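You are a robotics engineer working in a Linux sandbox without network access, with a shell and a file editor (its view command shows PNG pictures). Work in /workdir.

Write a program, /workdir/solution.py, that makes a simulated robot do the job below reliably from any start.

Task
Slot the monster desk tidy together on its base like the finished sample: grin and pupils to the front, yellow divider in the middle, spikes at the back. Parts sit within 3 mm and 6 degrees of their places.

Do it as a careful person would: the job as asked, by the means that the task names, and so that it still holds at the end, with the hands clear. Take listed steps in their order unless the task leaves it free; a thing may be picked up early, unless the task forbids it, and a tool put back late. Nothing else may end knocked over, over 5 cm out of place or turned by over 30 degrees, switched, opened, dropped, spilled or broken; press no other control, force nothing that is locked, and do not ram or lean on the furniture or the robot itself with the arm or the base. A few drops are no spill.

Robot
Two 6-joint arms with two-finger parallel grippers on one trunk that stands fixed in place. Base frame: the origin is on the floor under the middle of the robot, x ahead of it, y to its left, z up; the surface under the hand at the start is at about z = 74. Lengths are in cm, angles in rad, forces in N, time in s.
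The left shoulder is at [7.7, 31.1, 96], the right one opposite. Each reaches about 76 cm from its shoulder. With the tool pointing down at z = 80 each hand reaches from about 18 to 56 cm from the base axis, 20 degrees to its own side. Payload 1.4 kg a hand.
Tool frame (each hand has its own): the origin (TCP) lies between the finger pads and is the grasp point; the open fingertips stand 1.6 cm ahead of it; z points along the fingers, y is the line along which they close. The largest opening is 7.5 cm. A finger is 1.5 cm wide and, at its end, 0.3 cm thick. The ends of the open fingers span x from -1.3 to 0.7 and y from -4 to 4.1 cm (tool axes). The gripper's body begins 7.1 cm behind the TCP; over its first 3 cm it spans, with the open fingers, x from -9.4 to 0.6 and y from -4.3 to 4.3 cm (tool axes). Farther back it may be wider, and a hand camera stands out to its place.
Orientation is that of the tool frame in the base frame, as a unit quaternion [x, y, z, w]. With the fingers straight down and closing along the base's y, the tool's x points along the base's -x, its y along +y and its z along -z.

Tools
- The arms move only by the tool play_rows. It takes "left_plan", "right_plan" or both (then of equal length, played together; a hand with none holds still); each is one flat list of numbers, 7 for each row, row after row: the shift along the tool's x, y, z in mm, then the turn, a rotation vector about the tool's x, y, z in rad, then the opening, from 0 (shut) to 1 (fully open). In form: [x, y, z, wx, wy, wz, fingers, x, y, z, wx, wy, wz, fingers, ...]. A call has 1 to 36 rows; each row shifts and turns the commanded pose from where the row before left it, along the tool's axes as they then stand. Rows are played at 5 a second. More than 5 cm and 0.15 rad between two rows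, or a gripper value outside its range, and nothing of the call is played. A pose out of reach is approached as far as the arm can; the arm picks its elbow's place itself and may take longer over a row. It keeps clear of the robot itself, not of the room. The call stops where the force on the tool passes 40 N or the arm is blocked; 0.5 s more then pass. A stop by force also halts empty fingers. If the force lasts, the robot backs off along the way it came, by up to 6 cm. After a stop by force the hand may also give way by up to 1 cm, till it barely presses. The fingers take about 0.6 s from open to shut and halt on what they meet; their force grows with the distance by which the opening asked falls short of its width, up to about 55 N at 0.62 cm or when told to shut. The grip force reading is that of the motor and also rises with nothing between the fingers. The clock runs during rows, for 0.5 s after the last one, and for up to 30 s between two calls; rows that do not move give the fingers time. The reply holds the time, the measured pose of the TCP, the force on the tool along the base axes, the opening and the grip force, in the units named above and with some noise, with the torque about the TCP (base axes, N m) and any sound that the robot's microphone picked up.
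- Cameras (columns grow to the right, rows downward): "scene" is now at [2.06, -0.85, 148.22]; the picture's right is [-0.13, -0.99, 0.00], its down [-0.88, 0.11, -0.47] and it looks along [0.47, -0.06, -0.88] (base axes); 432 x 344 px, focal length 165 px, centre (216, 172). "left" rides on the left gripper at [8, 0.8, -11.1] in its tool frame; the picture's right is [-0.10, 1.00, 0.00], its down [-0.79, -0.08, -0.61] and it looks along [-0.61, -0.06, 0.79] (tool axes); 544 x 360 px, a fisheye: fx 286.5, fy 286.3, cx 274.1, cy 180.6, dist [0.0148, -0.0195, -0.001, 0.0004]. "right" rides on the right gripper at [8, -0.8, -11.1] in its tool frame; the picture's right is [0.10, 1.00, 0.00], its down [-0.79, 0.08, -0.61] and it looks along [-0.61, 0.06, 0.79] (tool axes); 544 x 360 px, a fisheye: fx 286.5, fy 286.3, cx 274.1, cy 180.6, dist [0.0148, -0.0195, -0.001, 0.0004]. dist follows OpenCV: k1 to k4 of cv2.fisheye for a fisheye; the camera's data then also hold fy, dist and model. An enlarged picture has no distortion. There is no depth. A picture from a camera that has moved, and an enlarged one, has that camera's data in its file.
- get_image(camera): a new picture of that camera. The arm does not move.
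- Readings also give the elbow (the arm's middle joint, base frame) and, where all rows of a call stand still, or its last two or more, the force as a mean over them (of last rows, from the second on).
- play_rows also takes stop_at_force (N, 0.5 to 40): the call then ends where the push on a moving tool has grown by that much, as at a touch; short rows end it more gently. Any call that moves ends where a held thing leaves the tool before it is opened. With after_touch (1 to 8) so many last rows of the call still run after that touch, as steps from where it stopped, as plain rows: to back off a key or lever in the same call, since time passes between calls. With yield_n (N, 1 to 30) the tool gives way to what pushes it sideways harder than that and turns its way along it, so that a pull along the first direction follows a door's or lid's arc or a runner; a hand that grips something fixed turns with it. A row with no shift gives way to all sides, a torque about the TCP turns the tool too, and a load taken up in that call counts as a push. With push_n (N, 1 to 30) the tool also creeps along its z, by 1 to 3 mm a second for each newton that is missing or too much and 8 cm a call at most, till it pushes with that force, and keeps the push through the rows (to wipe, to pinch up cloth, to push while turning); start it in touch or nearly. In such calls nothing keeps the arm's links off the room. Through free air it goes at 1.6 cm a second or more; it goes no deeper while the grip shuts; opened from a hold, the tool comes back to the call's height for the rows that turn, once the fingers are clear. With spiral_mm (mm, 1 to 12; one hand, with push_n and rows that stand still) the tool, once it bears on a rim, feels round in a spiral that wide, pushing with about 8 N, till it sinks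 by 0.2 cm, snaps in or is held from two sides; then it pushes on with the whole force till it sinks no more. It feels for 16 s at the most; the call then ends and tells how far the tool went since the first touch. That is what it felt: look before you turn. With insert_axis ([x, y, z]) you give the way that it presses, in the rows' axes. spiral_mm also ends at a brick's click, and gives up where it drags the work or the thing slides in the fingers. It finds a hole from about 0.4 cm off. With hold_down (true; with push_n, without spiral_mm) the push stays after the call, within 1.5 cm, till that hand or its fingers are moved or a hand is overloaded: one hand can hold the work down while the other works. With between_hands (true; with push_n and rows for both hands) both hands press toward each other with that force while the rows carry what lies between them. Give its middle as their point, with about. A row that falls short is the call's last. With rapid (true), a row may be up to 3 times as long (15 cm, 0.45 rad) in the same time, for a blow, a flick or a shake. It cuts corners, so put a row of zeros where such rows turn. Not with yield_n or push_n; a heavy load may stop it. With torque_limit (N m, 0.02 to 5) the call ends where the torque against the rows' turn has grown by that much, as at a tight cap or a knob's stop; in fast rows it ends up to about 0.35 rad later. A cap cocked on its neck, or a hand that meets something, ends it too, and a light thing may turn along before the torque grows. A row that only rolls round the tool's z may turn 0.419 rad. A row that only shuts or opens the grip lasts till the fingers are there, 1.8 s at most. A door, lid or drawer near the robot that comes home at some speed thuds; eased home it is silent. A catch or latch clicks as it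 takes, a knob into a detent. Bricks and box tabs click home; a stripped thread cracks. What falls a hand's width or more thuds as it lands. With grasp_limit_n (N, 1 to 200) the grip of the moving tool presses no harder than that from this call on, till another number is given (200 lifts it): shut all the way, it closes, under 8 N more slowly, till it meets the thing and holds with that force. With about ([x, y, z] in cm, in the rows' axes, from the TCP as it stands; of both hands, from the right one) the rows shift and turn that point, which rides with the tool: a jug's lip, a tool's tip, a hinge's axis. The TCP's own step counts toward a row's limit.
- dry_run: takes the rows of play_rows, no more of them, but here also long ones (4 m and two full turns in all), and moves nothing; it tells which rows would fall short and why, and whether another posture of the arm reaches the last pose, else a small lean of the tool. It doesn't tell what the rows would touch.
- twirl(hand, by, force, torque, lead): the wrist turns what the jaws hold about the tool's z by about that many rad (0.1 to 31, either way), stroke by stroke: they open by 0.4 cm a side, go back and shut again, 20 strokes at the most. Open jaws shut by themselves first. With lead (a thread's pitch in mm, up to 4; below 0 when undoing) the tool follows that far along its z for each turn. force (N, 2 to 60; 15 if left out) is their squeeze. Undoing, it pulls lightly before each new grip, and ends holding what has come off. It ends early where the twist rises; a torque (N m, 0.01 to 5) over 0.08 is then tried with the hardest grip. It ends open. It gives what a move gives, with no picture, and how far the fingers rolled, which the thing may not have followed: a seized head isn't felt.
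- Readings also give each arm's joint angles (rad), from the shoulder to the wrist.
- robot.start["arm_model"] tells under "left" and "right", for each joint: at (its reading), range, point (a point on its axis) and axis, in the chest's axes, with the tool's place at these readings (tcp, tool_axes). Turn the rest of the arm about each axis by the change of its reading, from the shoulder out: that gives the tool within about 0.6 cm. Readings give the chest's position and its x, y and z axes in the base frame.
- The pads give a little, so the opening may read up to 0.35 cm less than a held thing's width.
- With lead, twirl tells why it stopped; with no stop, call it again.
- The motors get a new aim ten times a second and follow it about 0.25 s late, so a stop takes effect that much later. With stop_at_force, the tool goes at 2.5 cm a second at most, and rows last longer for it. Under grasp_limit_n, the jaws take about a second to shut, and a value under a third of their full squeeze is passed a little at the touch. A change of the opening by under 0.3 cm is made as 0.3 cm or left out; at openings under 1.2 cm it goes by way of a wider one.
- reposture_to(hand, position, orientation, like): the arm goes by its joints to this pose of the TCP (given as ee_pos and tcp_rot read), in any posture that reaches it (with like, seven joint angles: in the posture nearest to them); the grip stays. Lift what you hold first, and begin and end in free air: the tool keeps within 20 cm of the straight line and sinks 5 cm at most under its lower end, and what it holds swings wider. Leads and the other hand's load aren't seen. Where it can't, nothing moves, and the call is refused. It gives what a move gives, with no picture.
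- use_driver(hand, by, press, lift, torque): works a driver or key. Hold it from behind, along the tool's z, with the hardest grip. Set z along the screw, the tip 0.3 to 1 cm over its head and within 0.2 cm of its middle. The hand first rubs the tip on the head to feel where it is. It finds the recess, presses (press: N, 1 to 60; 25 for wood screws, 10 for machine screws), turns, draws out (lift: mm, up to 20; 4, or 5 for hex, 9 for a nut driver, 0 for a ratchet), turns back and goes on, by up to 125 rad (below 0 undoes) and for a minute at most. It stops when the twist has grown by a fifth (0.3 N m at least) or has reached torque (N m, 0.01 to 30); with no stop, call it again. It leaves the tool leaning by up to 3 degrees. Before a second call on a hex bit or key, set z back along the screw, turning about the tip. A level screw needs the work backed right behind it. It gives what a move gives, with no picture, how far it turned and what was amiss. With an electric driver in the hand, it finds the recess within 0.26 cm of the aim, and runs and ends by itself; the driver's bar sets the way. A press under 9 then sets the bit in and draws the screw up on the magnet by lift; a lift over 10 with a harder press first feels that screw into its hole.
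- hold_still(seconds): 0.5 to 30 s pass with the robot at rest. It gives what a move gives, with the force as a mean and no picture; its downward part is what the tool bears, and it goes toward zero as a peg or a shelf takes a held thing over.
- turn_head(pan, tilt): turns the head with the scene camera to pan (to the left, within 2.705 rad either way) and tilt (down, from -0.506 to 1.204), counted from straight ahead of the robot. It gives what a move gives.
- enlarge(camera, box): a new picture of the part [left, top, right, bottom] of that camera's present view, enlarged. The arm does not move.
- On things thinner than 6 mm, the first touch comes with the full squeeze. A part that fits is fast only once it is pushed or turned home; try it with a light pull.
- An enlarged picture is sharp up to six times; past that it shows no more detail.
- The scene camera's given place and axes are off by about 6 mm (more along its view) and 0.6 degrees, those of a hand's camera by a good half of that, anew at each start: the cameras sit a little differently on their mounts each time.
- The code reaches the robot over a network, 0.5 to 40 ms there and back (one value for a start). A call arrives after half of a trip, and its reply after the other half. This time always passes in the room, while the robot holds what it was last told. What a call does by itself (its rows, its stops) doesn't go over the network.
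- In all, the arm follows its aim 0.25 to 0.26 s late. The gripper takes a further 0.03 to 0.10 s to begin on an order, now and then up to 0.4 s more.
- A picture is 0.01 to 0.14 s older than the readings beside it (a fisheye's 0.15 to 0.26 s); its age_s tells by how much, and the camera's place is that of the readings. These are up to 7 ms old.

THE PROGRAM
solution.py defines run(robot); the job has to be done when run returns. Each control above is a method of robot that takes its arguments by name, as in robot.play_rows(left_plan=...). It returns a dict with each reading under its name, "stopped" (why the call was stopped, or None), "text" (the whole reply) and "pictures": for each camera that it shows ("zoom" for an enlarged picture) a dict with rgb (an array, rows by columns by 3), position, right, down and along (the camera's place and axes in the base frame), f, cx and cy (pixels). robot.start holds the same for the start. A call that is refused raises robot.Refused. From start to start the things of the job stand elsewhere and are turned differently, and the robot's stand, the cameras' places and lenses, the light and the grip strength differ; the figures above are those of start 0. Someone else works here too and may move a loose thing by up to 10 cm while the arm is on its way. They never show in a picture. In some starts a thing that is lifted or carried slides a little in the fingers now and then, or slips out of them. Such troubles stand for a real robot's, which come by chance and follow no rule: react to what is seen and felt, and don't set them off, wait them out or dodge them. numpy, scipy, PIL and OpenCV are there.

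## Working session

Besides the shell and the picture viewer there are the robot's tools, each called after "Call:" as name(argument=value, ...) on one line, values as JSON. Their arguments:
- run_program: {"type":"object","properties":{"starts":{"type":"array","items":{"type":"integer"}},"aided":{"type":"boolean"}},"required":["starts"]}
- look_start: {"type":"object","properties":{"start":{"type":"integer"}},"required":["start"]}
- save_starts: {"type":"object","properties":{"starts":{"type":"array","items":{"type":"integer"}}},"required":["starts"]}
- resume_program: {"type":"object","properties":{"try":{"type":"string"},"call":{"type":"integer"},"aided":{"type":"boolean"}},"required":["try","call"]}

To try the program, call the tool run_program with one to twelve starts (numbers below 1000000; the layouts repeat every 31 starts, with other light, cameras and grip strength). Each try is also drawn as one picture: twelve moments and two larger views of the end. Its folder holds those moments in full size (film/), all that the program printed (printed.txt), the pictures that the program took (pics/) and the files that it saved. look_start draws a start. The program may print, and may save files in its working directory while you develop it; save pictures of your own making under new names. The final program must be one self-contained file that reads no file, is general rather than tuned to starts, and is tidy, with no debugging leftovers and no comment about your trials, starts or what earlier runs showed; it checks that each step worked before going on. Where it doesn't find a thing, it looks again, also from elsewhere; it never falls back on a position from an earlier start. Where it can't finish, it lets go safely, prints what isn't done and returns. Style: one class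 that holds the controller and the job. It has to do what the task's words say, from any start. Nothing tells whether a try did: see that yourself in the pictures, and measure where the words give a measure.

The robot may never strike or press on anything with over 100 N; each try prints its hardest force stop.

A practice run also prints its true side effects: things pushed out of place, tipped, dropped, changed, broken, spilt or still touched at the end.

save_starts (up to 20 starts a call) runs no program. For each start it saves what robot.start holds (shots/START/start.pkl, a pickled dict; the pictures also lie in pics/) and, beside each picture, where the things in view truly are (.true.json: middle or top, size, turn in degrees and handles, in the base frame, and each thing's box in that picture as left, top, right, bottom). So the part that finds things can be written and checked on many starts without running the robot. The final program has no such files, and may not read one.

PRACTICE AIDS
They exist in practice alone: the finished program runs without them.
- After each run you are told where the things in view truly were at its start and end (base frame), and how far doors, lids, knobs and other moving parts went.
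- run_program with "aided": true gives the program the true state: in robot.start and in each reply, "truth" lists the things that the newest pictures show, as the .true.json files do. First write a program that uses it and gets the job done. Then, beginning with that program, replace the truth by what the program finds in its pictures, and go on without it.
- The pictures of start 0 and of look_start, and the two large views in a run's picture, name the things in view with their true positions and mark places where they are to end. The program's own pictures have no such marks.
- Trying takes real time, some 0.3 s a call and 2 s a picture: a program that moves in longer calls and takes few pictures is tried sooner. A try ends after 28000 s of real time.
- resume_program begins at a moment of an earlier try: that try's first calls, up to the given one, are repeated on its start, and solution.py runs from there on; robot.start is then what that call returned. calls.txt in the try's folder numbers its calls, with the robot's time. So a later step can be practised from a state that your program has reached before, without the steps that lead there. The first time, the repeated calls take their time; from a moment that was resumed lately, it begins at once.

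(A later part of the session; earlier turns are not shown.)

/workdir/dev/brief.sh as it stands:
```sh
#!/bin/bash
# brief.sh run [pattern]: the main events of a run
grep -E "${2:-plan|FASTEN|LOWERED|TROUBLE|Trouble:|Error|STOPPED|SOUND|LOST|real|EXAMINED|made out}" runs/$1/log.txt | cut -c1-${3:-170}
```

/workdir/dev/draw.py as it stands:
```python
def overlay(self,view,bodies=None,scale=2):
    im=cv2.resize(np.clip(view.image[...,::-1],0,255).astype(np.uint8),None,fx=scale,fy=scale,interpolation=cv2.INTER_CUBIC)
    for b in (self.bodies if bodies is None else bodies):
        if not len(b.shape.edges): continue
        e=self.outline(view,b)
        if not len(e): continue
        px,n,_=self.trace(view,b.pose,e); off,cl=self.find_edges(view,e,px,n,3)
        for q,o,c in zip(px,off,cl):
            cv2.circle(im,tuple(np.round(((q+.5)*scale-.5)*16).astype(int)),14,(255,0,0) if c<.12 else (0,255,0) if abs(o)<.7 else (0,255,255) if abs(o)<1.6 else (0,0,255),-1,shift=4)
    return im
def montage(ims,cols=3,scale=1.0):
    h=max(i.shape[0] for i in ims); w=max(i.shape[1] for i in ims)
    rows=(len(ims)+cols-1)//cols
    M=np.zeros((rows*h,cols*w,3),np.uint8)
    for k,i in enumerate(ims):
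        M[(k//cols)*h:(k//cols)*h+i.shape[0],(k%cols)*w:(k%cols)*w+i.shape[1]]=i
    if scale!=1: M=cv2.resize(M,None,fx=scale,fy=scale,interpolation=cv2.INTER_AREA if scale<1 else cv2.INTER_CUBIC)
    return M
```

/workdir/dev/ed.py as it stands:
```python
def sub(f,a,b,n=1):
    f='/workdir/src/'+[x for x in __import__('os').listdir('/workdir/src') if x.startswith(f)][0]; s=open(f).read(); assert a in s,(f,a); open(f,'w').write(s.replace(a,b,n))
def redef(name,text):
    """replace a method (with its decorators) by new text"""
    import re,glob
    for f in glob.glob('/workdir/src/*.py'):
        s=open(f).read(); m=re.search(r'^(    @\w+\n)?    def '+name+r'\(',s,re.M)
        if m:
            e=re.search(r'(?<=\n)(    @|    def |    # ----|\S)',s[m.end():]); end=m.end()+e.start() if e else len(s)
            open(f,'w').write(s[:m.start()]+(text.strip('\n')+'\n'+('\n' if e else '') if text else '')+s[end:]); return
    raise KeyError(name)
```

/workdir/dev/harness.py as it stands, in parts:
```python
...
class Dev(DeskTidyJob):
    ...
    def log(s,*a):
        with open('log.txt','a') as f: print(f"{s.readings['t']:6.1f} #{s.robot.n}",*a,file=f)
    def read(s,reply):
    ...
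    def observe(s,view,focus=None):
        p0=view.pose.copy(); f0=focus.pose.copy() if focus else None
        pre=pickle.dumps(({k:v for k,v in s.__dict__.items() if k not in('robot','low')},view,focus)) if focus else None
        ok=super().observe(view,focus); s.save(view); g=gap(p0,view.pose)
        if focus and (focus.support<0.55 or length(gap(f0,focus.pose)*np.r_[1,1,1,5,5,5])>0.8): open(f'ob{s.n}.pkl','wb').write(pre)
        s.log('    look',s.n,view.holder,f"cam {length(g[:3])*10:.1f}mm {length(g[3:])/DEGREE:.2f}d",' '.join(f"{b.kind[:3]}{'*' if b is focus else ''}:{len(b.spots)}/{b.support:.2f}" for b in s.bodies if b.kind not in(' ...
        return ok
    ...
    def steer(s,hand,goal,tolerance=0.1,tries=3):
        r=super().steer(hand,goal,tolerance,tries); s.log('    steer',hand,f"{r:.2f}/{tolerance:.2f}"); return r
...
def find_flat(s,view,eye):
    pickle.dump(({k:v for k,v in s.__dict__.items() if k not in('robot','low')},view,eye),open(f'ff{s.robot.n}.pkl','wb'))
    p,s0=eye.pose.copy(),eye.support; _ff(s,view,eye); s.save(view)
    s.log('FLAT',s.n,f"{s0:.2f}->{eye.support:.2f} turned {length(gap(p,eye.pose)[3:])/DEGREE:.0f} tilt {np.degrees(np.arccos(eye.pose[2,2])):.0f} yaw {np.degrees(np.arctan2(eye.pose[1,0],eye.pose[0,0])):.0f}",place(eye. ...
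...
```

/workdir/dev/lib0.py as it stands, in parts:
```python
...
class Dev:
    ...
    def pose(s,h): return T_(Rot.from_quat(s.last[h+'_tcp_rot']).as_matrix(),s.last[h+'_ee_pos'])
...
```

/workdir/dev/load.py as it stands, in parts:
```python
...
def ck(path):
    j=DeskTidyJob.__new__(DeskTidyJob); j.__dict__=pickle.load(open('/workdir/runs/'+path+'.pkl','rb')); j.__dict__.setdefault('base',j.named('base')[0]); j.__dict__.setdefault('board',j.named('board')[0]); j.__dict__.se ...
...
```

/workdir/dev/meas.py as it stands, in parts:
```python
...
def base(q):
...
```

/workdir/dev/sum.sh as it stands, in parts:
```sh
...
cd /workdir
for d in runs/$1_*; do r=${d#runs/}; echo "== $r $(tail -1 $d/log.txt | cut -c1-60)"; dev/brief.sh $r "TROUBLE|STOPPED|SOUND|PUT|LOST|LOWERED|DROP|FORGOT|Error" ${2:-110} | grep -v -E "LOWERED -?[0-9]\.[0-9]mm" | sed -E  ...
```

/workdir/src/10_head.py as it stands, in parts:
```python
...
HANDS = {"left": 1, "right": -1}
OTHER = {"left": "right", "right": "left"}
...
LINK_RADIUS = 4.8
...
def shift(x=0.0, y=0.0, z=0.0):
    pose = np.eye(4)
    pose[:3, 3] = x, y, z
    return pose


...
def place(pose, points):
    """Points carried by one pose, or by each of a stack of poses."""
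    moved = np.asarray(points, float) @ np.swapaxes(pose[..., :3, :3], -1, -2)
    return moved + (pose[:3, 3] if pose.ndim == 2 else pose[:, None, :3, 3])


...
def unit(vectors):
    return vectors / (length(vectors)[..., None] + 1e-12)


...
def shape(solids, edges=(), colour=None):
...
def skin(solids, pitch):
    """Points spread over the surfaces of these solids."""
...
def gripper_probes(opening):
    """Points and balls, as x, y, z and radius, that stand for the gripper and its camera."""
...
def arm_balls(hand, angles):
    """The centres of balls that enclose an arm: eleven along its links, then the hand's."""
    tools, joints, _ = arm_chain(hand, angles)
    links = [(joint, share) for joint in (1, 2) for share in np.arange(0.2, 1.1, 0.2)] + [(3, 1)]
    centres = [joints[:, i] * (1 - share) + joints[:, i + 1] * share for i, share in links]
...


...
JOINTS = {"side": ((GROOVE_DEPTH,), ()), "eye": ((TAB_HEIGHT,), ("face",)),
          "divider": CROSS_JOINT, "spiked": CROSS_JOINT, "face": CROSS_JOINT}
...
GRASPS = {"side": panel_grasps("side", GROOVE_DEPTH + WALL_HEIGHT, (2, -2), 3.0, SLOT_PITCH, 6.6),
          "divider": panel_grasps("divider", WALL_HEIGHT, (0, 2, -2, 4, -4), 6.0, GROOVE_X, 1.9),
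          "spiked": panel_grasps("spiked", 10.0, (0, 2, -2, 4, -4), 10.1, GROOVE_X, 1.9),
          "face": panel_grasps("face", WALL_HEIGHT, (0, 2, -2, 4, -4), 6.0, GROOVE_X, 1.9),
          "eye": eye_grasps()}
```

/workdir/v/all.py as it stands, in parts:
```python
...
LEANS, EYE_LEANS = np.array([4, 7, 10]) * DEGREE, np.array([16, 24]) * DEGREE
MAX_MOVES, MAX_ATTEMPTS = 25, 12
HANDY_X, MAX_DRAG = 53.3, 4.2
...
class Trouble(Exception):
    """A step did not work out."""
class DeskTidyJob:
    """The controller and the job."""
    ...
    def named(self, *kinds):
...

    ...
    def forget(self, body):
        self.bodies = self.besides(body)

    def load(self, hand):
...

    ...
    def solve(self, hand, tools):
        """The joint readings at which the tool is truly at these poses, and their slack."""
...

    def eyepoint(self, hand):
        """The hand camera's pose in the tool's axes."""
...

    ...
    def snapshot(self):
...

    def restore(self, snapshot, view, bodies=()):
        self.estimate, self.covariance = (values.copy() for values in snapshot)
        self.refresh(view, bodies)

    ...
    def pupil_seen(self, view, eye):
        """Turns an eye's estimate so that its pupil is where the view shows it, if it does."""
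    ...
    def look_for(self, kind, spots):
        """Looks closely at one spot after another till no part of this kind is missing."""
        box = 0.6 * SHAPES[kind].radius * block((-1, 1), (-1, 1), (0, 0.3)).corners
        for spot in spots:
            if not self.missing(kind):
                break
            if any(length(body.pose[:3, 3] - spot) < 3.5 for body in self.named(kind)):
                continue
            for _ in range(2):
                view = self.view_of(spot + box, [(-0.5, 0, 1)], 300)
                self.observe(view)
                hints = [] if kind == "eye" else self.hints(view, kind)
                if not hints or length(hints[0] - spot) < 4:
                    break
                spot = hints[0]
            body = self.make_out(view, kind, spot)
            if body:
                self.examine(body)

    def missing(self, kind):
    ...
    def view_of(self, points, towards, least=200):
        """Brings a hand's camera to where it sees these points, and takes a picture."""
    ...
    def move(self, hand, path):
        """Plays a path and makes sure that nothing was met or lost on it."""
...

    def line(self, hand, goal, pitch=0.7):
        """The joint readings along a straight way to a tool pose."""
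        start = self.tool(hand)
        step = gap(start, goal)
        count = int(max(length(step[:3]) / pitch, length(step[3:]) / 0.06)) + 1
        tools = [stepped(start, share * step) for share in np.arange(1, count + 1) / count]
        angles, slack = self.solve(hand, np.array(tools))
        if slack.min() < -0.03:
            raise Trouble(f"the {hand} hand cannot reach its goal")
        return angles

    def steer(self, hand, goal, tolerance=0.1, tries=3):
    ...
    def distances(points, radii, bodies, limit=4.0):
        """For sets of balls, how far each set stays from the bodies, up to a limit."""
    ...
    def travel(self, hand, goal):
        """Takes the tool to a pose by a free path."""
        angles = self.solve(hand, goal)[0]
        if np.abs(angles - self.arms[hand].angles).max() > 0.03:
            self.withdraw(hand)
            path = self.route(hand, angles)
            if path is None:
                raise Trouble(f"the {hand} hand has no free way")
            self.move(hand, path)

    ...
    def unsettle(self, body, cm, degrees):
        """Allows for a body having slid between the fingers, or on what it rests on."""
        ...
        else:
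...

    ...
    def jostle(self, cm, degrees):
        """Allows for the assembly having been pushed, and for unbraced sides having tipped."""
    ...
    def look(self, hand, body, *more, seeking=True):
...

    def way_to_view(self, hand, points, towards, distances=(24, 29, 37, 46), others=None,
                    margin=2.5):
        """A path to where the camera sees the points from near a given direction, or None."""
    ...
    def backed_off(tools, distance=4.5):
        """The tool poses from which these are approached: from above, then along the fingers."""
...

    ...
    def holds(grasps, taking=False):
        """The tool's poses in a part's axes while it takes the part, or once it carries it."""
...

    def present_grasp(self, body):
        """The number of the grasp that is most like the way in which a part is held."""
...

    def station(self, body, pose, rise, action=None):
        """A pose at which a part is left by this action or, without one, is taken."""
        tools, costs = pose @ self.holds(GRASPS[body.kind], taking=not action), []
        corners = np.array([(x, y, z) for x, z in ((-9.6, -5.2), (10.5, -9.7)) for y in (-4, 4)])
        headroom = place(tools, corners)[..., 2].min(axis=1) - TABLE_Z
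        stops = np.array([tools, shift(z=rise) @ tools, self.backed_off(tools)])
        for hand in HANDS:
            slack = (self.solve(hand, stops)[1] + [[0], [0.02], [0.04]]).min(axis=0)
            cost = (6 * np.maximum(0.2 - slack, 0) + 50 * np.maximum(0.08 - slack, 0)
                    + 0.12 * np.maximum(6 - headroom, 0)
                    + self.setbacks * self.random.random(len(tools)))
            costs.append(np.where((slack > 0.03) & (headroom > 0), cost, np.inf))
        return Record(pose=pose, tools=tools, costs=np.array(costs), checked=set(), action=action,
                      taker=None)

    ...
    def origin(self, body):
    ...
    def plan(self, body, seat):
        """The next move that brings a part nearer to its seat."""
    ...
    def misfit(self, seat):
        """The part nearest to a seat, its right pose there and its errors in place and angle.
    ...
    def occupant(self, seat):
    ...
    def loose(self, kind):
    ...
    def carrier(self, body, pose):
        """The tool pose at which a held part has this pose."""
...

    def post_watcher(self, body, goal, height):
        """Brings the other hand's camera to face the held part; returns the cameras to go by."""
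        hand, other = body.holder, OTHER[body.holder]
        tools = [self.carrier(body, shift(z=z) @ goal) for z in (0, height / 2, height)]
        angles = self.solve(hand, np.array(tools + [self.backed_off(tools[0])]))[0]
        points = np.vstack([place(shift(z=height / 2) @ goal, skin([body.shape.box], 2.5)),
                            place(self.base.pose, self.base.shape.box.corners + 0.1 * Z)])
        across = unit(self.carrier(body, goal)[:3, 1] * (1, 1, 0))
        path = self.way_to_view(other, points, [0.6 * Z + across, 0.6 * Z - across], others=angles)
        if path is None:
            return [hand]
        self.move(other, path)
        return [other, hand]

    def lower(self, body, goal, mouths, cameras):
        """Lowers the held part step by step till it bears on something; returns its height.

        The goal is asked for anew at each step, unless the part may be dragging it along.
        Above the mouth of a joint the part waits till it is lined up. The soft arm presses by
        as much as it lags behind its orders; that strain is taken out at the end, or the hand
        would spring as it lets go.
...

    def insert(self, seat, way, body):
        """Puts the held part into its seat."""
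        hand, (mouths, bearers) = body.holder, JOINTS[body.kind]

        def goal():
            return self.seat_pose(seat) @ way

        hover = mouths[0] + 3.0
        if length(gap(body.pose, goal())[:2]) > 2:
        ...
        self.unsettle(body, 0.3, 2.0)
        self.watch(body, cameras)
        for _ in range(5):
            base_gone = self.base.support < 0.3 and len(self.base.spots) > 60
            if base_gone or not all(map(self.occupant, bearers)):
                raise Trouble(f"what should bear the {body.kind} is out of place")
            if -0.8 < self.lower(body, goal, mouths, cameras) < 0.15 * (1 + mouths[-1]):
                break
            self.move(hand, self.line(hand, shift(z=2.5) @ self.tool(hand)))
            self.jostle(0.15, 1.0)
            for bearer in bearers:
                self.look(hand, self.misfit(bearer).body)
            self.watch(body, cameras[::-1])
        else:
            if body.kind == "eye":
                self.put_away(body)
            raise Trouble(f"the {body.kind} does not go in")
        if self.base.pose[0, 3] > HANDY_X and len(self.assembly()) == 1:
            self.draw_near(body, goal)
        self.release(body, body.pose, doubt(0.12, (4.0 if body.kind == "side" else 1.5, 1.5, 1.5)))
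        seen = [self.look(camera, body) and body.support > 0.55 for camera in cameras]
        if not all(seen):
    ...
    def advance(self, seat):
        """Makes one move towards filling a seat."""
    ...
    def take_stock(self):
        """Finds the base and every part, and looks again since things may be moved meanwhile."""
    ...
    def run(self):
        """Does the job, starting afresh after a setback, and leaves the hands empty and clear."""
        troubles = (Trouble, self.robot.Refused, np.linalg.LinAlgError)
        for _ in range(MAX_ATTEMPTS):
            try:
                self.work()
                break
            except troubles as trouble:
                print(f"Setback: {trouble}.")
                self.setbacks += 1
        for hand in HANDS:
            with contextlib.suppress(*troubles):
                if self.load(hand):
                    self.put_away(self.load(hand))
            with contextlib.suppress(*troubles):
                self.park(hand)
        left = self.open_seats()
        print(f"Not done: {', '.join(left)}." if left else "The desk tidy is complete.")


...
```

View /workdir/v/m.png

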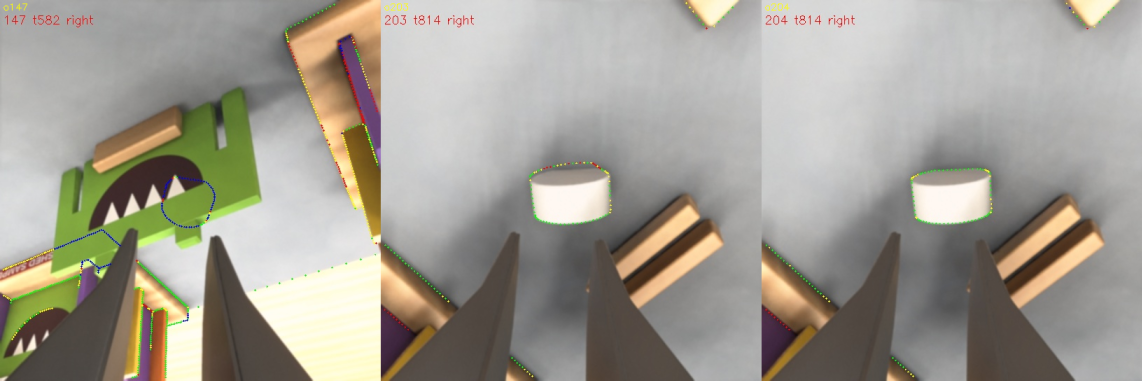

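```bash
cd /workdir && cp -r src bak/src_1500 && cat > v/e.py <<'E'
exec(open('/workdir/dev/ed.py').read())
redef('examine','''
    def examine(self, body, least=0.55):
        """Looks at a panel from two sides, or an eye in the face; forgets what is not there."""
        self.unsettle(body, 0.15, 2.0)
        seen, is_eye = False, body.kind == "eye"
        for axis, above in (1, Z), (1, 0.4 * Z) if is_eye else (0, Z):
            way = body.pose[:3, axis]
            view = self.view_of(place(body.pose, body.shape.box.corners), above + [way, -way])
            if self.observe(view, body) and is_eye:
                self.find_flat(view, body)
            borne_out = body.support > least
            seen |= borne_out and (not is_eye or self.pupil_seen(view, body))
            if is_eye and (seen or not borne_out):
                break
        if not seen:
            self.forget(body)
''')
sub('40','''            if body:
                self.examine(body)
''','''            if body:
                self.examine(body, 0.68 if kind == "eye" and self.setbacks < 3 else 0.55)
''')
sub('50','''    def line(self, hand, goal, pitch=0.7):''','''    def reach(self, hand, tools, excess):
        """The joint readings for tool poses, which must be within reach or nearly so."""
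        angles, slack = self.solve(hand, tools)
        if slack.min() < -excess:
            raise Trouble(f"the {hand} hand cannot reach its goal")
        return angles

    def line(self, hand, goal, pitch=0.7):''')
sub('50','''        angles, slack = self.solve(hand, np.array(tools))
        if slack.min() < -0.03:
            raise Trouble(f"the {hand} hand cannot reach its goal")
        return angles
''','''        return self.reach(hand, np.array(tools), 0.03)
''')
sub('50','''        angles = self.solve(hand, goal)[0]
        if np.abs''','''        angles = self.reach(hand, goal, 0.15)
        if np.abs''')
sub('60','''        """A pose at which a part is left by this action or, without one, is taken."""
        tools, costs = pose @ self.holds(GRASPS[body.kind], taking=not action), []
''','''        """A pose at which a part is left by this action or, without one, is taken.

        After a setback, a held part may have slid far from the grasp by which it was taken.
        """
        tools, costs = pose @ self.holds(GRASPS[body.kind], taking=not action), []
        if action and body.holder and self.setbacks:
            tools[self.present_grasp(body)] = self.carrier(body, pose)
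''')
redef('watch','''
    def facing(self, hand, body):
        """How squarely a hand's camera looks at a part's faces, from 0 to 1."""
        camera = (self.tool(hand) @ self.eyepoint(hand))[:3, 3]
        return abs(unit(place(inverse(body.pose), camera))[1])

    def watch(self, body, cameras):
        """Sees how the held part stands now; it may have slid since the last look.

        The camera that faces it best has the say on where it has slid to.
        """
        for hand in cameras:
            judging = hand == max(cameras, key=lambda camera: self.facing(camera, body))
            if judging:
                self.unsettle(body, 0.1, 0.7)
            self.look(hand, body, self.base, seeking=judging)
''')
redef('post_watcher','''
    def post_watcher(self, body, goal, height):
        """Brings the other hand's camera to face the held part; returns the cameras, best first.

        An eye that is held by its rim is watched aslant, past the finger.
        """
        hand, other = body.holder, OTHER[body.holder]
        tools = [self.carrier(body, shift(z=z) @ goal) for z in (0, height / 2, height)]
        angles = self.solve(hand, np.array(tools + [self.backed_off(tools[0])]))[0]
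        points = np.vstack([place(shift(z=height / 2) @ goal, skin([body.shape.box], 2.5)),
                            place(self.base.pose, self.base.shape.box.corners + 0.1 * Z)])
        aslant = goal[:3, 0] @ tools[0][:3, 1]
        towards = [0.6 * Z + goal[:3, :3] @ unit((x, y, 0))
                   for x in (aslant, -aslant) for y in (1, -1)]
        path = self.way_to_view(other, points, towards, others=angles)
        if path is None:
            return [hand]
        self.move(other, path)
        return sorted(HANDS, key=lambda camera: -self.facing(camera, body))
''')
sub('70','''            self.move(hand, self.line(hand, shift(z=2.5) @ self.tool(hand)))
            self.jostle(0.15, 1.0)
            for bearer in bearers:
                self.look(hand, self.misfit(bearer).body)
            self.watch(body, cameras[::-1])
''','''            if not self.draw_out(body):
                break
            self.watch(body, cameras[::-1])
''')
sub('70','''    def insert(self, seat, way, body):''','''    def draw_out(self, body):
        """Lifts a part that has caught in its joint, unless what bears it comes up with it."""
        hand, tool = body.holder, self.tool(body.holder)
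        bearers = [self.misfit(seat).body for seat in JOINTS[body.kind][1]]
        self.move(hand, self.line(hand, shift(z=2.5) @ tool))
        self.jostle(0.15, 1.0)
        before, levels = self.snapshot(), [bearer.pose[2, 3] for bearer in bearers]
        for bearer, level in zip(bearers, levels):
            if self.look(hand, bearer) and bearer.pose[2, 3] > level + 0.5:
                self.restore(before)
                self.steer(hand, tool, 0.2, 2)
                return False
        return True

    def insert(self, seat, way, body):''')
sub('30','def restore(self, snapshot, view, bodies=()):','def restore(self, snapshot, view=None, bodies=()):')
E
python3 v/e.py && grep -n -A3 "^def unit" src/10_head.py && grep -n -A14 "def watch\|def examine" dev/harness.py | head -50
```

```text
139:def unit(vectors):
140-    return vectors / (length(vectors)[..., None] + 1e-12)
141-
142-
52:    def examine(s,body):
53-        super().examine(body); s.log('EXAMINED',body.kind,place(body.pose,body.shape.middle).round(1),'z',body.pose[:3,2],'y',body.pose[:3,1],'' if any(b is body for b in s.bodies) else 'FORGOTTEN')
54-    def make_out(s,view,kind,spot):
55-        t=time.process_time(); pickle.dump(({k:v for k,v in s.__dict__.items() if k not in('robot','low')},view,kind,spot),open(f'mo{s.robot.n}.pkl','wb'))
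56-        b=super().make_out(view,kind,spot); s.save(view); s.log('made out',kind,s.n,b and (b.pose[:3,3].round(1),round(b.support,2)),f"cpu {time.process_time()-t:.1f}"); return b
57-    def put_away(s,body):
58-        s.log('PUT AWAY',body.kind); super().put_away(body); s.log('put at',body.pose[:3,3],body.pose[:3,2])
59-    def steer(s,hand,goal,tolerance=0.1,tries=3):
60-        r=super().steer(hand,goal,tolerance,tries); s.log('    steer',hand,f"{r:.2f}/{tolerance:.2f}"); return r
61-    def take(s,hand,body,grasp):
62-        super().take(hand,body,grasp); s.log('TAKEN',hand,s.arms[hand].width,s.readings[hand+'_gripper_force'],f'rise {s.arms[hand].reading[2,3]-s.lv:.2f}')
63-    def approach(s,hand,body,grasp):
64-        super().approach(hand,body,grasp); s.lv=s.arms[hand].reading[2,3]
65-    def lower(s,body,goal,mouths,cameras):
66-        s.low=(body,goal); r=super().lower(body,goal,mouths,cameras); s.low=None; s.log('LOWERED',f"{r*10:.1f}mm",'F',s.readings[body.holder+'_wrist_force'],'now',mmdeg(gap(np.eye(4),inverse(goal())@body.pose)).round(1)); return r
--
70:    def watch(s,body,cameras):
71-        super().watch(body,cameras)
72-        if s.low: s.log('  off',mmdeg(gap(np.eye(4),inverse(s.low[1]())@body.pose)).round(1),'F',s.readings[body.holder+'_wrist_force'],'w',s.arms[body.holder].width)
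73-def checkpoint(j):
74-    d={k:v for k,v in j.__dict__.items() if k not in('robot','low')}; pickle.dump(d,open(f'ck{j.robot.n}.pkl','wb'))
75-def resume(robot,path):
76-    j=Dev.__new__(Dev); j.__dict__=pickle.load(open(path,'rb')); j.robot=Counter(robot); j.robot.n=int(path.split('ck')[-1][:-4]); return j
77-def run(robot):
78-    j=resume(robot,RESUME) if RESUME else Dev(Counter(robot))
79-    try: experiment(j)
80-    except Exception: j.log(traceback.format_exc()); print('EXC',traceback.format_exc()[-200:])
81-    j.log('real',round(time.time()-j.t0),'cpu',round(time.process_time()),'MB',__import__('resource').getrusage(0).ru_maxrss>>10)
82-RESUME=None
83-_ff=Dev.find_flat
84-def find_flat(s,view,eye):
```

```bash
cd /workdir && sed -i 's/    def examine(s,body):/    def examine(s,body,*a):/; s/super().examine(body); s.log/super().examine(body,*a); s.log/' dev/harness.py && cat dev/x6.py dev/x5.py dev/build.sh; dev/brief.sh 046_start97 "plan eye|TROUBLE|TAKEN|LOWERED" 150 | awk '$1>880 && $1<1100' | cut -c1-150; ls runs/046_start97/ck*.pkl | xargs -n1 basename | tr '\n' ' '
```

```text
RESUME='/workdir/runs/030_start22/ck27.pkl'
MAX_DRAG=8
def experiment(j):
    for seat in ('right side','left side','divider','divider','divider'):
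        try:
            if not j.occupant(seat): j.advance(seat)
        except Trouble as e:
            j.log('TROUBLE',e); j.setbacks+=1
def experiment(j):
    j.run()
#!/bin/bash
# build.sh [experiment file]: dev build with logging; without an argument, the final program
cd /workdir
if [ -z "$1" ]; then cat src/*.py > solution.py; else cat $(ls src/*.py | grep -v 90_) dev/draw.py dev/harness.py $1 > solution.py; fi
python3 -c "import ast;ast.parse(open('solution.py').read())"
 895.8 #571 plan eye None [ 38.4 -36.2  76.9] 12.50 right [-0.13  0.    0.99  0.12  0.    0.41] w 1.6 lean 0 set_down cpu 7.5
 895.8 #571 plan eye None [50.8 -4.7 75. ] 2.12 left [ 0.    0.5  -0.87  0.   -0.67  2.47] w 3.4 lean 0 insert cpu 0.1
 931.0 #585 TAKEN left 3.3 36.3 rise 3.65
 973.2 #618 LOWERED 10.8mm F [-0.9, -1.1, 1.6] now [-0.5 -0.5 11.  -0.3  0.  -0.1]
 999.1 #644 LOWERED 22.1mm F [-0.8, 0.7, 2.3] now [ 1.   3.9 23.4  1.5 -0.4  0.4]
1031.6 #677 LOWERED 7.6mm F [-3.1, 0.4, 4.6] now [ 1.9 -3.3  8.5 -9.8 -0.9 -0.3]
1072.7 #718 LOWERED 5.6mm F [-3.1, 0.9, 2.6] now [ 1.1 -0.5  6.6  1.7 -1.  -0.1]
1074.2 #722 TROUBLE what should bear the eye is out of place
ck141.pkl ck158.pkl ck169.pkl ck233.pkl ck236.pkl ck246.pkl ck262.pkl ck285.pkl ck317.pkl ck371.pkl ck393.pkl ck439.pkl ck47.pkl ck507.pkl ck527.pkl ck571.pkl ck722.pkl ck745.pkl ck749.pkl ck753.pkl ck803.pkl ck814.pkl ck822.pkl ck830.pkl ck838.pkl ck846.pkl ck95.pkl 
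```

```bash
cd /workdir && cat > dev/x14.py <<'E'
RESUME='/workdir/runs/046_start97/ck571.pkl'
def experiment(j):
    j.setbacks=0
    for seat in ('left eye','left eye','right eye','right eye','right eye','right eye'):
        try:
            if not j.occupant(seat): j.advance(seat)
        except Trouble as e:
            j.log('TROUBLE',e); j.setbacks+=1
E
dev/build.sh dev/x14.py
```

```text
(no output)
```

Call:
resume_program(try="046_start97", call=571, aided=true)

```text
start 97: the program ran to its end; ended at 1223 s after 188 calls; force stops 0; side effects: none; picture: runs/047_start97/film.png
truly, at the start (base frame, cm): side panel middle [44.5, 29.5, 79.2], turned -90.0 degrees; side panel middle [44.5, 44.0, 79.2], turned -90.0 degrees; spiked panel middle [57.0, 45.0, 80.9], turned -90.0 degrees; divider panel middle [60.5, 29.5, 78.9], turned -90.0 degrees; face panel middle [46.0, -5.5, 79.5], turned -90.0 degrees; wooden eye middle [38.5, -35.7, 75.5], turned 82.0 degrees; wooden eye middle [50.9, -5.1, 76.4], turned -131.0 degrees; red jumper middle [53.3, -54.9, 76.7], its own corners (two of the hem, then the upper outer ends) [[54.2, -45.6, 74.5], [58.6, -66.1, 74.2], [52.2, -57.0, 74.1], [51.1, -55.7, 74.1]], the middle of its top edge [60.5, -57.3, 74.2], 15% lying open; finished desk tidy middle [58.3, -20.5, 81.6], turned -90.0 degrees
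truly, at the end (base frame, cm): side panel middle [50.7, 7.0, 79.9], turned -180.0 degrees; side panel middle [50.6, 17.0, 79.9], turned -180.0 degrees; spiked panel middle [54.6, 12.1, 82.3], turned 90.0 degrees; divider panel middle [50.6, 12.0, 80.3], turned 90.0 degrees; face panel middle [46.7, 12.0, 80.9], turned -90.0 degrees; wooden eye middle [46.7, 9.4, 85.8], turned -89.0 degrees; wooden eye middle [46.6, 14.6, 85.8], turned -90.0 degrees; desk tidy base middle [50.6, 12.0, 75.6], turned -90.0 degrees; desk tidy project board middle [49.5, 12.0, 75.4], turned -90.0 degrees; finished desk tidy middle [58.3, -20.5, 81.6], turned -90.0 degrees
```

```bash
cd /workdir && dev/brief.sh 047_start97 "plan eye|TROUBLE|TAKEN|LOWERED|off|eye\*" 200 | head -48 | sed -E 's/ cam [0-9.]+mm [0-9.]+d//; s/(sam|sid|div|spi):[0-9]+\/[0-9.]+ //g' | cut -c1-150
```

```text
 895.8 #571 plan eye None [ 38.4 -36.2  76.9] 11.62 right [-0.13  0.    0.99  0.12  0.    0.41] w 1.6 lean 0 set_down cpu 13.0
 895.8 #571 plan eye None [50.8 -4.7 75. ] 0.97 left [ 0.    0.38 -0.92  0.   -0.52  2.55] w 3.4 lean 0 insert cpu 0.1
 926.5 #577     look 222 left eye*:75/1.00 d[ 0.4 -0.  -0.4  1.2  1.   1.3] 
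 928.9 #580     look 223 left eye*:75/1.00 d[ 0.2 -0.   0.1  0.2 -0.7 -0.4] 
 939.6 #588 TAKEN left 3.29 36.1 rise 3.84
 939.6 #589     look 224 left eye*:67/0.99 d[ 1.3 -0.7 -0.3 -0.1 -0.1 -0.2] 
 953.7 #592     look 225 left bas:169/0.93 fac:319/0.92 eye*:67/0.88 d[-0.4  1.   1.1  0.6 -0.  -0. ] 
 956.9 #595     look 227 left bas:165/0.95 fac:319/0.94 eye*:67/0.90 d[-0.2  0.5 -0.2  0.3 -0.   0.1] 
 956.9 #595   off [-0.8 -0.4 31.9  0.3 -0.2 -0.1] F [0.0, -0.2, 1.2] w 3.29
 958.5 #597     look 228 left bas:160/0.93 fac:320/0.97 eye*:67/0.90 d[-0.  -0.1  0.2  0.2  0.  -0. ] 
 958.5 #598   off [ 0.5  0.1 21.6 -0.5  0.1  0.2] F [0.0, -0.7, 0.6] w 3.29
 960.4 #600     look 230 left bas:161/0.94 fac:309/0.98 eye*:67/0.91 d[ 0.7 -0.4 -0.5  0.2 -0.1 -0.1] 
 960.4 #601   off [ 0.1 -0.8 15.4 -0.4  0.1  0.1] F [0.0, 0.0, 0.1] w 3.29
 962.3 #603     look 232 left bas:162/0.94 fac:305/0.92 eye*:67/0.88 d[-0.4  0.2 -0.2  0.2 -0.   0.1] 
 962.3 #603   off [ 0.2 -0.3 10.2  0.4  0.  -0.2] F [0.5, -0.9, -0.2] w 3.29
 963.7 #605     look 233 left bas:162/0.93 fac:305/0.93 eye*:67/0.90 d[ 0.1 -0.   0.   0.1 -0.  -0. ] 
 963.7 #605   off [ 0.1 -0.1 10.   0.5 -0.1 -0.2] F [-1.1, 0.4, 0.3] w 3.29
 965.0 #607     look 234 left bas:162/0.94 fac:296/0.93 eye*:67/0.94 d[ 0.2 -0.1  0.1  0.2  0.  -0. ] 
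 965.0 #607   off [ 0.1 -0.1  6.7  0.5 -0.1  0.1] F [-1.4, 0.7, 0.3] w 3.29
 966.4 #609     look 235 left bas:162/0.94 fac:292/0.89 eye*:67/0.90 d[ 0.2  0.2  0.1 -0.  -0.  -0. ] 
 966.4 #609   off [-0.2 -0.1  0.7 -0.1  0.3  0.1] F [0.4, 0.3, 0.2] w 3.29
 967.9 #611     look 236 left bas:161/0.91 fac:294/0.95 eye*:67/0.90 d[ 0.2  0.3  0.3  0.2  0.  -0. ] 
 967.9 #611   off [-0.   1.9  0.4  0.6 -0.  -0.1] F [-1.5, -0.3, 4.4] w 3.29
 969.6 #613     look 237 left bas:161/0.89 fac:294/0.95 eye*:67/0.88 d[ 0.1  0.1  0.3  0.1  0.  -0. ] 
 969.6 #613   off [ 0.   1.8  0.4  0.7 -0.  -0.2] F [-1.3, -0.3, 5.8] w 3.29
 971.6 #614 LOWERED 0.4mm F [-0.2, -0.2, 0.7] now [-0.1  2.   1.2  0.8 -0.  -0.3]
 976.0 #618     look 238 left bas:45/0.73 fac:238/0.99 eye*:75/0.99 d[ 0.1 -1.3 -0.1  0.9  0.2  0.2] 
 976.0 #619     look 239 right bas:66/0.86 fac:157/0.96 eye*:75/0.83 d[ 0.1 -0.1 -0.2 -0.3  0.1  0. ] 
 976.0 #619 plan eye None [ 38.4 -36.2  76.9] 11.62 right [-0.13  0.    0.99  0.12  0.    0.41] w 1.6 lean 0 set_down cpu 13.4
1002.7 #624     look 240 right eye*:87/0.67 d[-0.  -0.  -0.  -0.1  0.   0.1] 
1005.3 #627     look 241 right eye*:80/0.64 d[-0.   0.  -0.   0.   0.1  0. ] 
1013.3 #632 TAKEN right 1.56 36.2 rise 3.53
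1013.3 #633     look 242 right bas:54/1.00 eye*:75/0.56 d[-0.5  0.5 -1.5 -0.2  1.2  0.1] 
1020.2 #635   off [ -0.3   1.2 -23.2  -0.1  -0.2   0.2] F [-0.7, 0.0, 0.0] w 1.56
1021.4 #636   off [  0.4  -0.4 -14.2  -0.1  -0.2   0. ] F [0.5, -0.8, -0.2] w 1.56
1022.3 #637   off [-0.7  0.4 -8.9 -0.2 -0.1  0.2] F [0.4, -0.4, 0.7] w 1.56
1023.2 #638   off [-0.4 -0.7 -5.5  0.3 -0.2 -0.1] F [-0.2, -0.1, -0.6] w 1.56
1024.1 #639   off [-0.3 -0.3 -2.4  0.3 -0.1  0. ] F [-0.4, 0.3, 1.7] w 1.56
1025.1 #640   off [-0.4 -0.1 -2.2  0.  -0.1  0. ] F [-1.4, 0.4, 3.3] w 1.56
1026.0 #641   off [ 0.1 -0.1 -2.   0.  -0.1  0. ] F [-1.9, 0.2, 4.8] w 1.56
1026.9 #642   off [ 0.1  0.  -1.8  0.  -0.1  0. ] F [-0.8, -0.4, 6.4] w 1.56
1027.8 #643   off [-0.   0.1 -1.5 -0.1 -0.4  0. ] F [-1.2, 0.6, 8.1] w 1.56
1028.9 #644 LOWERED 1.5mm F [-0.6, -1.0, 1.4] now [-0.   0.  -2.3 -0.1 -0.5  0. ]
1033.1 #648     look 243 right eye*:78/0.99 d[ 0.1 -1.4 -0.3 -0.3  0.  -0.3] 
1037.5 #650     look 244 right eye*:93/0.90 d[ 1.3  0.9  0.2 -1.5  0.2  0. ] 
1037.5 #650 plan eye None [ 39.6 -24.5  77.9] 7.70 right [-0.    0.71  0.71  0.   -0.95  0.35] w 3.4 lean 0 set_down cpu 9.3
1052.4 #653     look 246 right eye*:93/0.82 d[ 0.  -0.4 -0.2 -0.1  0.1 -0. ] 
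1054.8 #656     look 247 right eye*:91/0.73 d[ 0.  -0.1  0.  -0.1  0.  -0. ] 
```

```bash
cd /workdir && cat > dev/x14.py <<'E'
RESUME='/workdir/runs/046_start110/ck313.pkl'
def experiment(j):
    j.setbacks=1
    for _ in range(8):
        try:
            j.take_stock()
            for _ in range(4):
                if not j.occupant('spikes'): j.advance('spikes')
            if j.occupant('spikes'): break
        except Trouble as e:
            j.log('TROUBLE',e); j.setbacks+=1
E
dev/build.sh dev/x14.py
```

```text
(no output)
```

Call:
resume_program(try="046_start110", call=313, aided=true)

```text
start 110: the program ran to its end; ended at 558 s after 78 calls; force stops 0; side effects: none; picture: runs/048_start110/film.png
truly, at the start (base frame, cm): side panel middle [44.5, 24.5, 79.2], turned -90.0 degrees; side panel middle [44.5, 39.0, 79.2], turned -90.0 degrees; spiked panel middle [57.0, 40.0, 80.9], turned -90.0 degrees; divider panel middle [60.5, 24.5, 78.9], turned -90.0 degrees; face panel middle [46.0, -10.5, 79.5], turned -90.0 degrees; wooden eye middle [57.7, -6.8, 76.4], turned -107.0 degrees; wooden eye middle [45.4, -36.4, 74.8], turned 39.0 degrees; desk tidy base middle [50.5, 7.0, 75.6], turned -90.0 degrees; desk tidy project board middle [49.5, 7.0, 75.4], turned -90.0 degrees; finished desk tidy middle [58.3, -25.5, 81.6], turned -90.0 degrees
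truly, at the end (base frame, cm): side panel middle [50.6, 2.1, 79.9], turned 0.0 degrees; side panel middle [50.6, 12.1, 79.9], turned 180.0 degrees; spiked panel middle [54.6, 7.1, 82.3], turned 90.0 degrees; divider panel middle [50.6, 7.1, 80.3], turned -90.0 degrees; face panel middle [46.0, -10.5, 79.5], turned -90.0 degrees; wooden eye middle [57.7, -6.8, 76.4], turned -107.0 degrees; wooden eye middle [45.4, -36.4, 74.8], turned 39.0 degrees; desk tidy base middle [50.6, 7.1, 75.6], turned -90.0 degrees; desk tidy project board middle [49.5, 7.0, 75.4], turned -90.0 degrees; finished desk tidy middle [58.3, -25.5, 81.6], turned -90.0 degrees
```

```bash
cd /workdir && dev/brief.sh 048_start110 "plan |TROUBLE|TAKEN|LOWERED|PUT|Error" 200 | head -30 | cut -c1-150
```

```text
 476.5 #323 plan spiked left [22.2 37.1 88.1] 8.96 left [ 0.34  0.   -0.94 -2.07  0.    9.32] w 0.6 lean 10 hand_over cpu 1.1
 515.0 #342 TAKEN right 0.54 53.1 rise -0.25
 515.0 #342 plan spiked right [39.3  0.6 91.3] 1.82 right [-0.98  0.   -0.17  5.8   0.   10.13] w 0.6 lean 0 insert cpu 0.0
 553.1 #386 LOWERED 0.4mm F [-1.0, 0.2, -0.3] now [-0.5  1.4  1.5  0.6  0.5  0.1]
```

```bash
cd /workdir && cat > v/t.py <<'E'
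exec(open('/workdir/dev/load.py').read())
j=ck('046_start110/ck665'); b=j.loose('eye')[0]; st=j.origin(b); h='right'
for i in (135,141,147):
    g=GRASPS['eye'][i]; T=st.tools[i]; tools=np.array([j.backed_off(T,back) for back in (0,1.5,3,4.5)]); qq=j.solve(h,tools)[0]
    pr=gripper_probes(round(g.opening,1)); balls=arm_balls(h,qq)
    S=j.named('sample')
    print(i,j.distances(place(tools,pr[:,:3]),pr[:,3],S),j.distances(balls[:,6:11],np.full(5,LINK_RADIUS),S))
    P=place(tools[0],pr[:,:3]); d=j.distances(P[:,None],np.zeros(1),S)-pr[:,3]; k=d.argmin(); print(pr[k],P[k],d[k])
    print([round(float(x),1) for x in j.distances(balls[0,6:11,None],np.full(1,LINK_RADIUS),S)],balls[0,6:11])
E
python3 v/t.py; sed -n 355,377p src/10_head.py
```

```text
135 [ 0.44 -0.2  -0.55 -1.15] [4.   3.55 3.27 4.  ]
[  8.6   0.  -11.6   2.7] [ 54.7  -15.06  77.86] 0.437505191073007
[4.0, 4.0, 4.0, 4.0, 4.0] [[ 37.97 -16.74 103.55]
 [ 42.16 -15.   101.34]
 [ 46.35 -13.26  99.14]
 [ 50.55 -11.52  96.94]
 [ 55.01  -9.67  91.35]]
141 [ 0.82  0.62 -0.05 -0.57] [4. 4. 4. 4.]
[  8.6   0.  -11.6   2.7] [ 54.79 -14.8   79.83] 0.8196682156071642
[4.0, 4.0, 4.0, 4.0, 4.0] [[ 38.68 -15.38 103.42]
 [ 43.06 -13.42 101.86]
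 [ 47.43 -11.46 100.3 ]
 [ 51.81  -9.51  98.74]
 [ 55.64  -7.8   92.65]]
147 [2.11 1.28 0.71 0.28] [4. 4. 4. 4.]
[  8.6   0.  -11.6   2.7] [ 54.96 -14.29  81.74] 1.2999999999999998
[4.0, 4.0, 4.0, 4.0, 4.0] [[ 39.6  -13.82 102.2 ]
 [ 44.1  -11.65 101.52]
 [ 48.61  -9.48 100.84]
 [ 53.11  -7.31 100.16]
 [ 56.3   -5.78  93.68]]
              block((-9.4, -1.3), (-3.1, 3.1), (-20.0, -9.3))]
    edges = []
    for side in (-1, 1):
        levels = np.array([[(x, side * (opening / 2 + y), z) for x in (back, FINGER_EDGE)
                            for y in (0, thickness)] for z, back, thickness in FINGER])
        solids += [solid([*upper, *lower]) for upper, lower in zip(levels, levels[1:])]
        tip, pad = levels[:2]
        edges += [edge(tip[2], tip[3], X, Z, GREY, pitch=0.02),
                  edge(tip[3], pad[3], X, side * Y, GREY, pitch=0.1),
                  edge(tip[2], tip[0], -side * Y, Z, GREY),
                  edge(tip[0], pad[0], -side * Y, -X, GREY)]
    return shape(solids, edges)


@functools.lru_cache(maxsize=64)
def gripper_probes(opening):
    """Points and balls, as x, y, z and radius, that stand for the gripper and its camera."""
    solids = gripper_shape(opening).solids
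    tips = [piece for piece in solids if piece.corners[:, 2].max() > -1]
    points = np.vstack([skin(tips, 0.55), skin(solids, 1.5)])
    camera = [(8.6, 0, -11.6, 2.7), (5.5, 0, -13.0, 1.8), (2.5, 0, -13.0, 1.8)]
    return np.vstack([np.c_[points, np.zeros(len(points))], camera])
```

```bash
cd /workdir && cat > v/t.py <<'E'
exec(open('/workdir/dev/load.py').read())
def mk(straight0,w):
    def backed_off(tools, distance=4.5):
        closing, ahead, tools = tools[..., :3, 1], tools[..., :3, 2], tools.copy()
        upward, straight = Z - closing[..., 2:] * closing, min(distance, straight0)
        tools[..., :3, 3] += (distance - straight) * unit(upward - w*ahead) - straight * ahead
        return tools
    return staticmethod(backed_off)
for c in ('046_start110/ck665','046_start2001/ck693'):
  for s0,w in ((2,1),(2,0),(0,0.01),(4.5,1),(1,0.3)):
    DeskTidyJob.backed_off=mk(s0,w)
    j=ck(c); j.setbacks=0; b=j.loose('eye')[0]; m=j.plan(b,'right eye' if j.occupant('left eye') else 'left eye'); print(c,s0,w,m.cost,getattr(m,'hand',''))
E
python3 v/t.py
```

```text
046_start110/ck665 2 1 inf 
046_start110/ck665 2 0 inf 
046_start110/ck665 0 0.01 inf 
046_start110/ck665 4.5 1 inf 
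046_start110/ck665 1 0.3 inf 
046_start2001/ck693 2 1 inf 
046_start2001/ck693 2 0 inf 
046_start2001/ck693 0 0.01 inf 
046_start2001/ck693 4.5 1 inf 
046_start2001/ck693 1 0.3 inf 
```

```bash
cd /workdir && cat > v/e.py <<'E'
exec(open('/workdir/dev/ed.py').read())
sub('10','MAX_MOVES, MAX_ATTEMPTS = 25, 12','MAX_MOVES, MAX_ATTEMPTS, MAX_SETBACKS_IN_A_ROW = 25, 24, 9')
sub('70','''                self.setbacks += 1
''','''                self.setbacks += 1
            if self.setbacks >= MAX_SETBACKS_IN_A_ROW:
                break
''')
E
python3 v/e.py; dev/build.sh dev/x5.py
```

```text
(no output)
```

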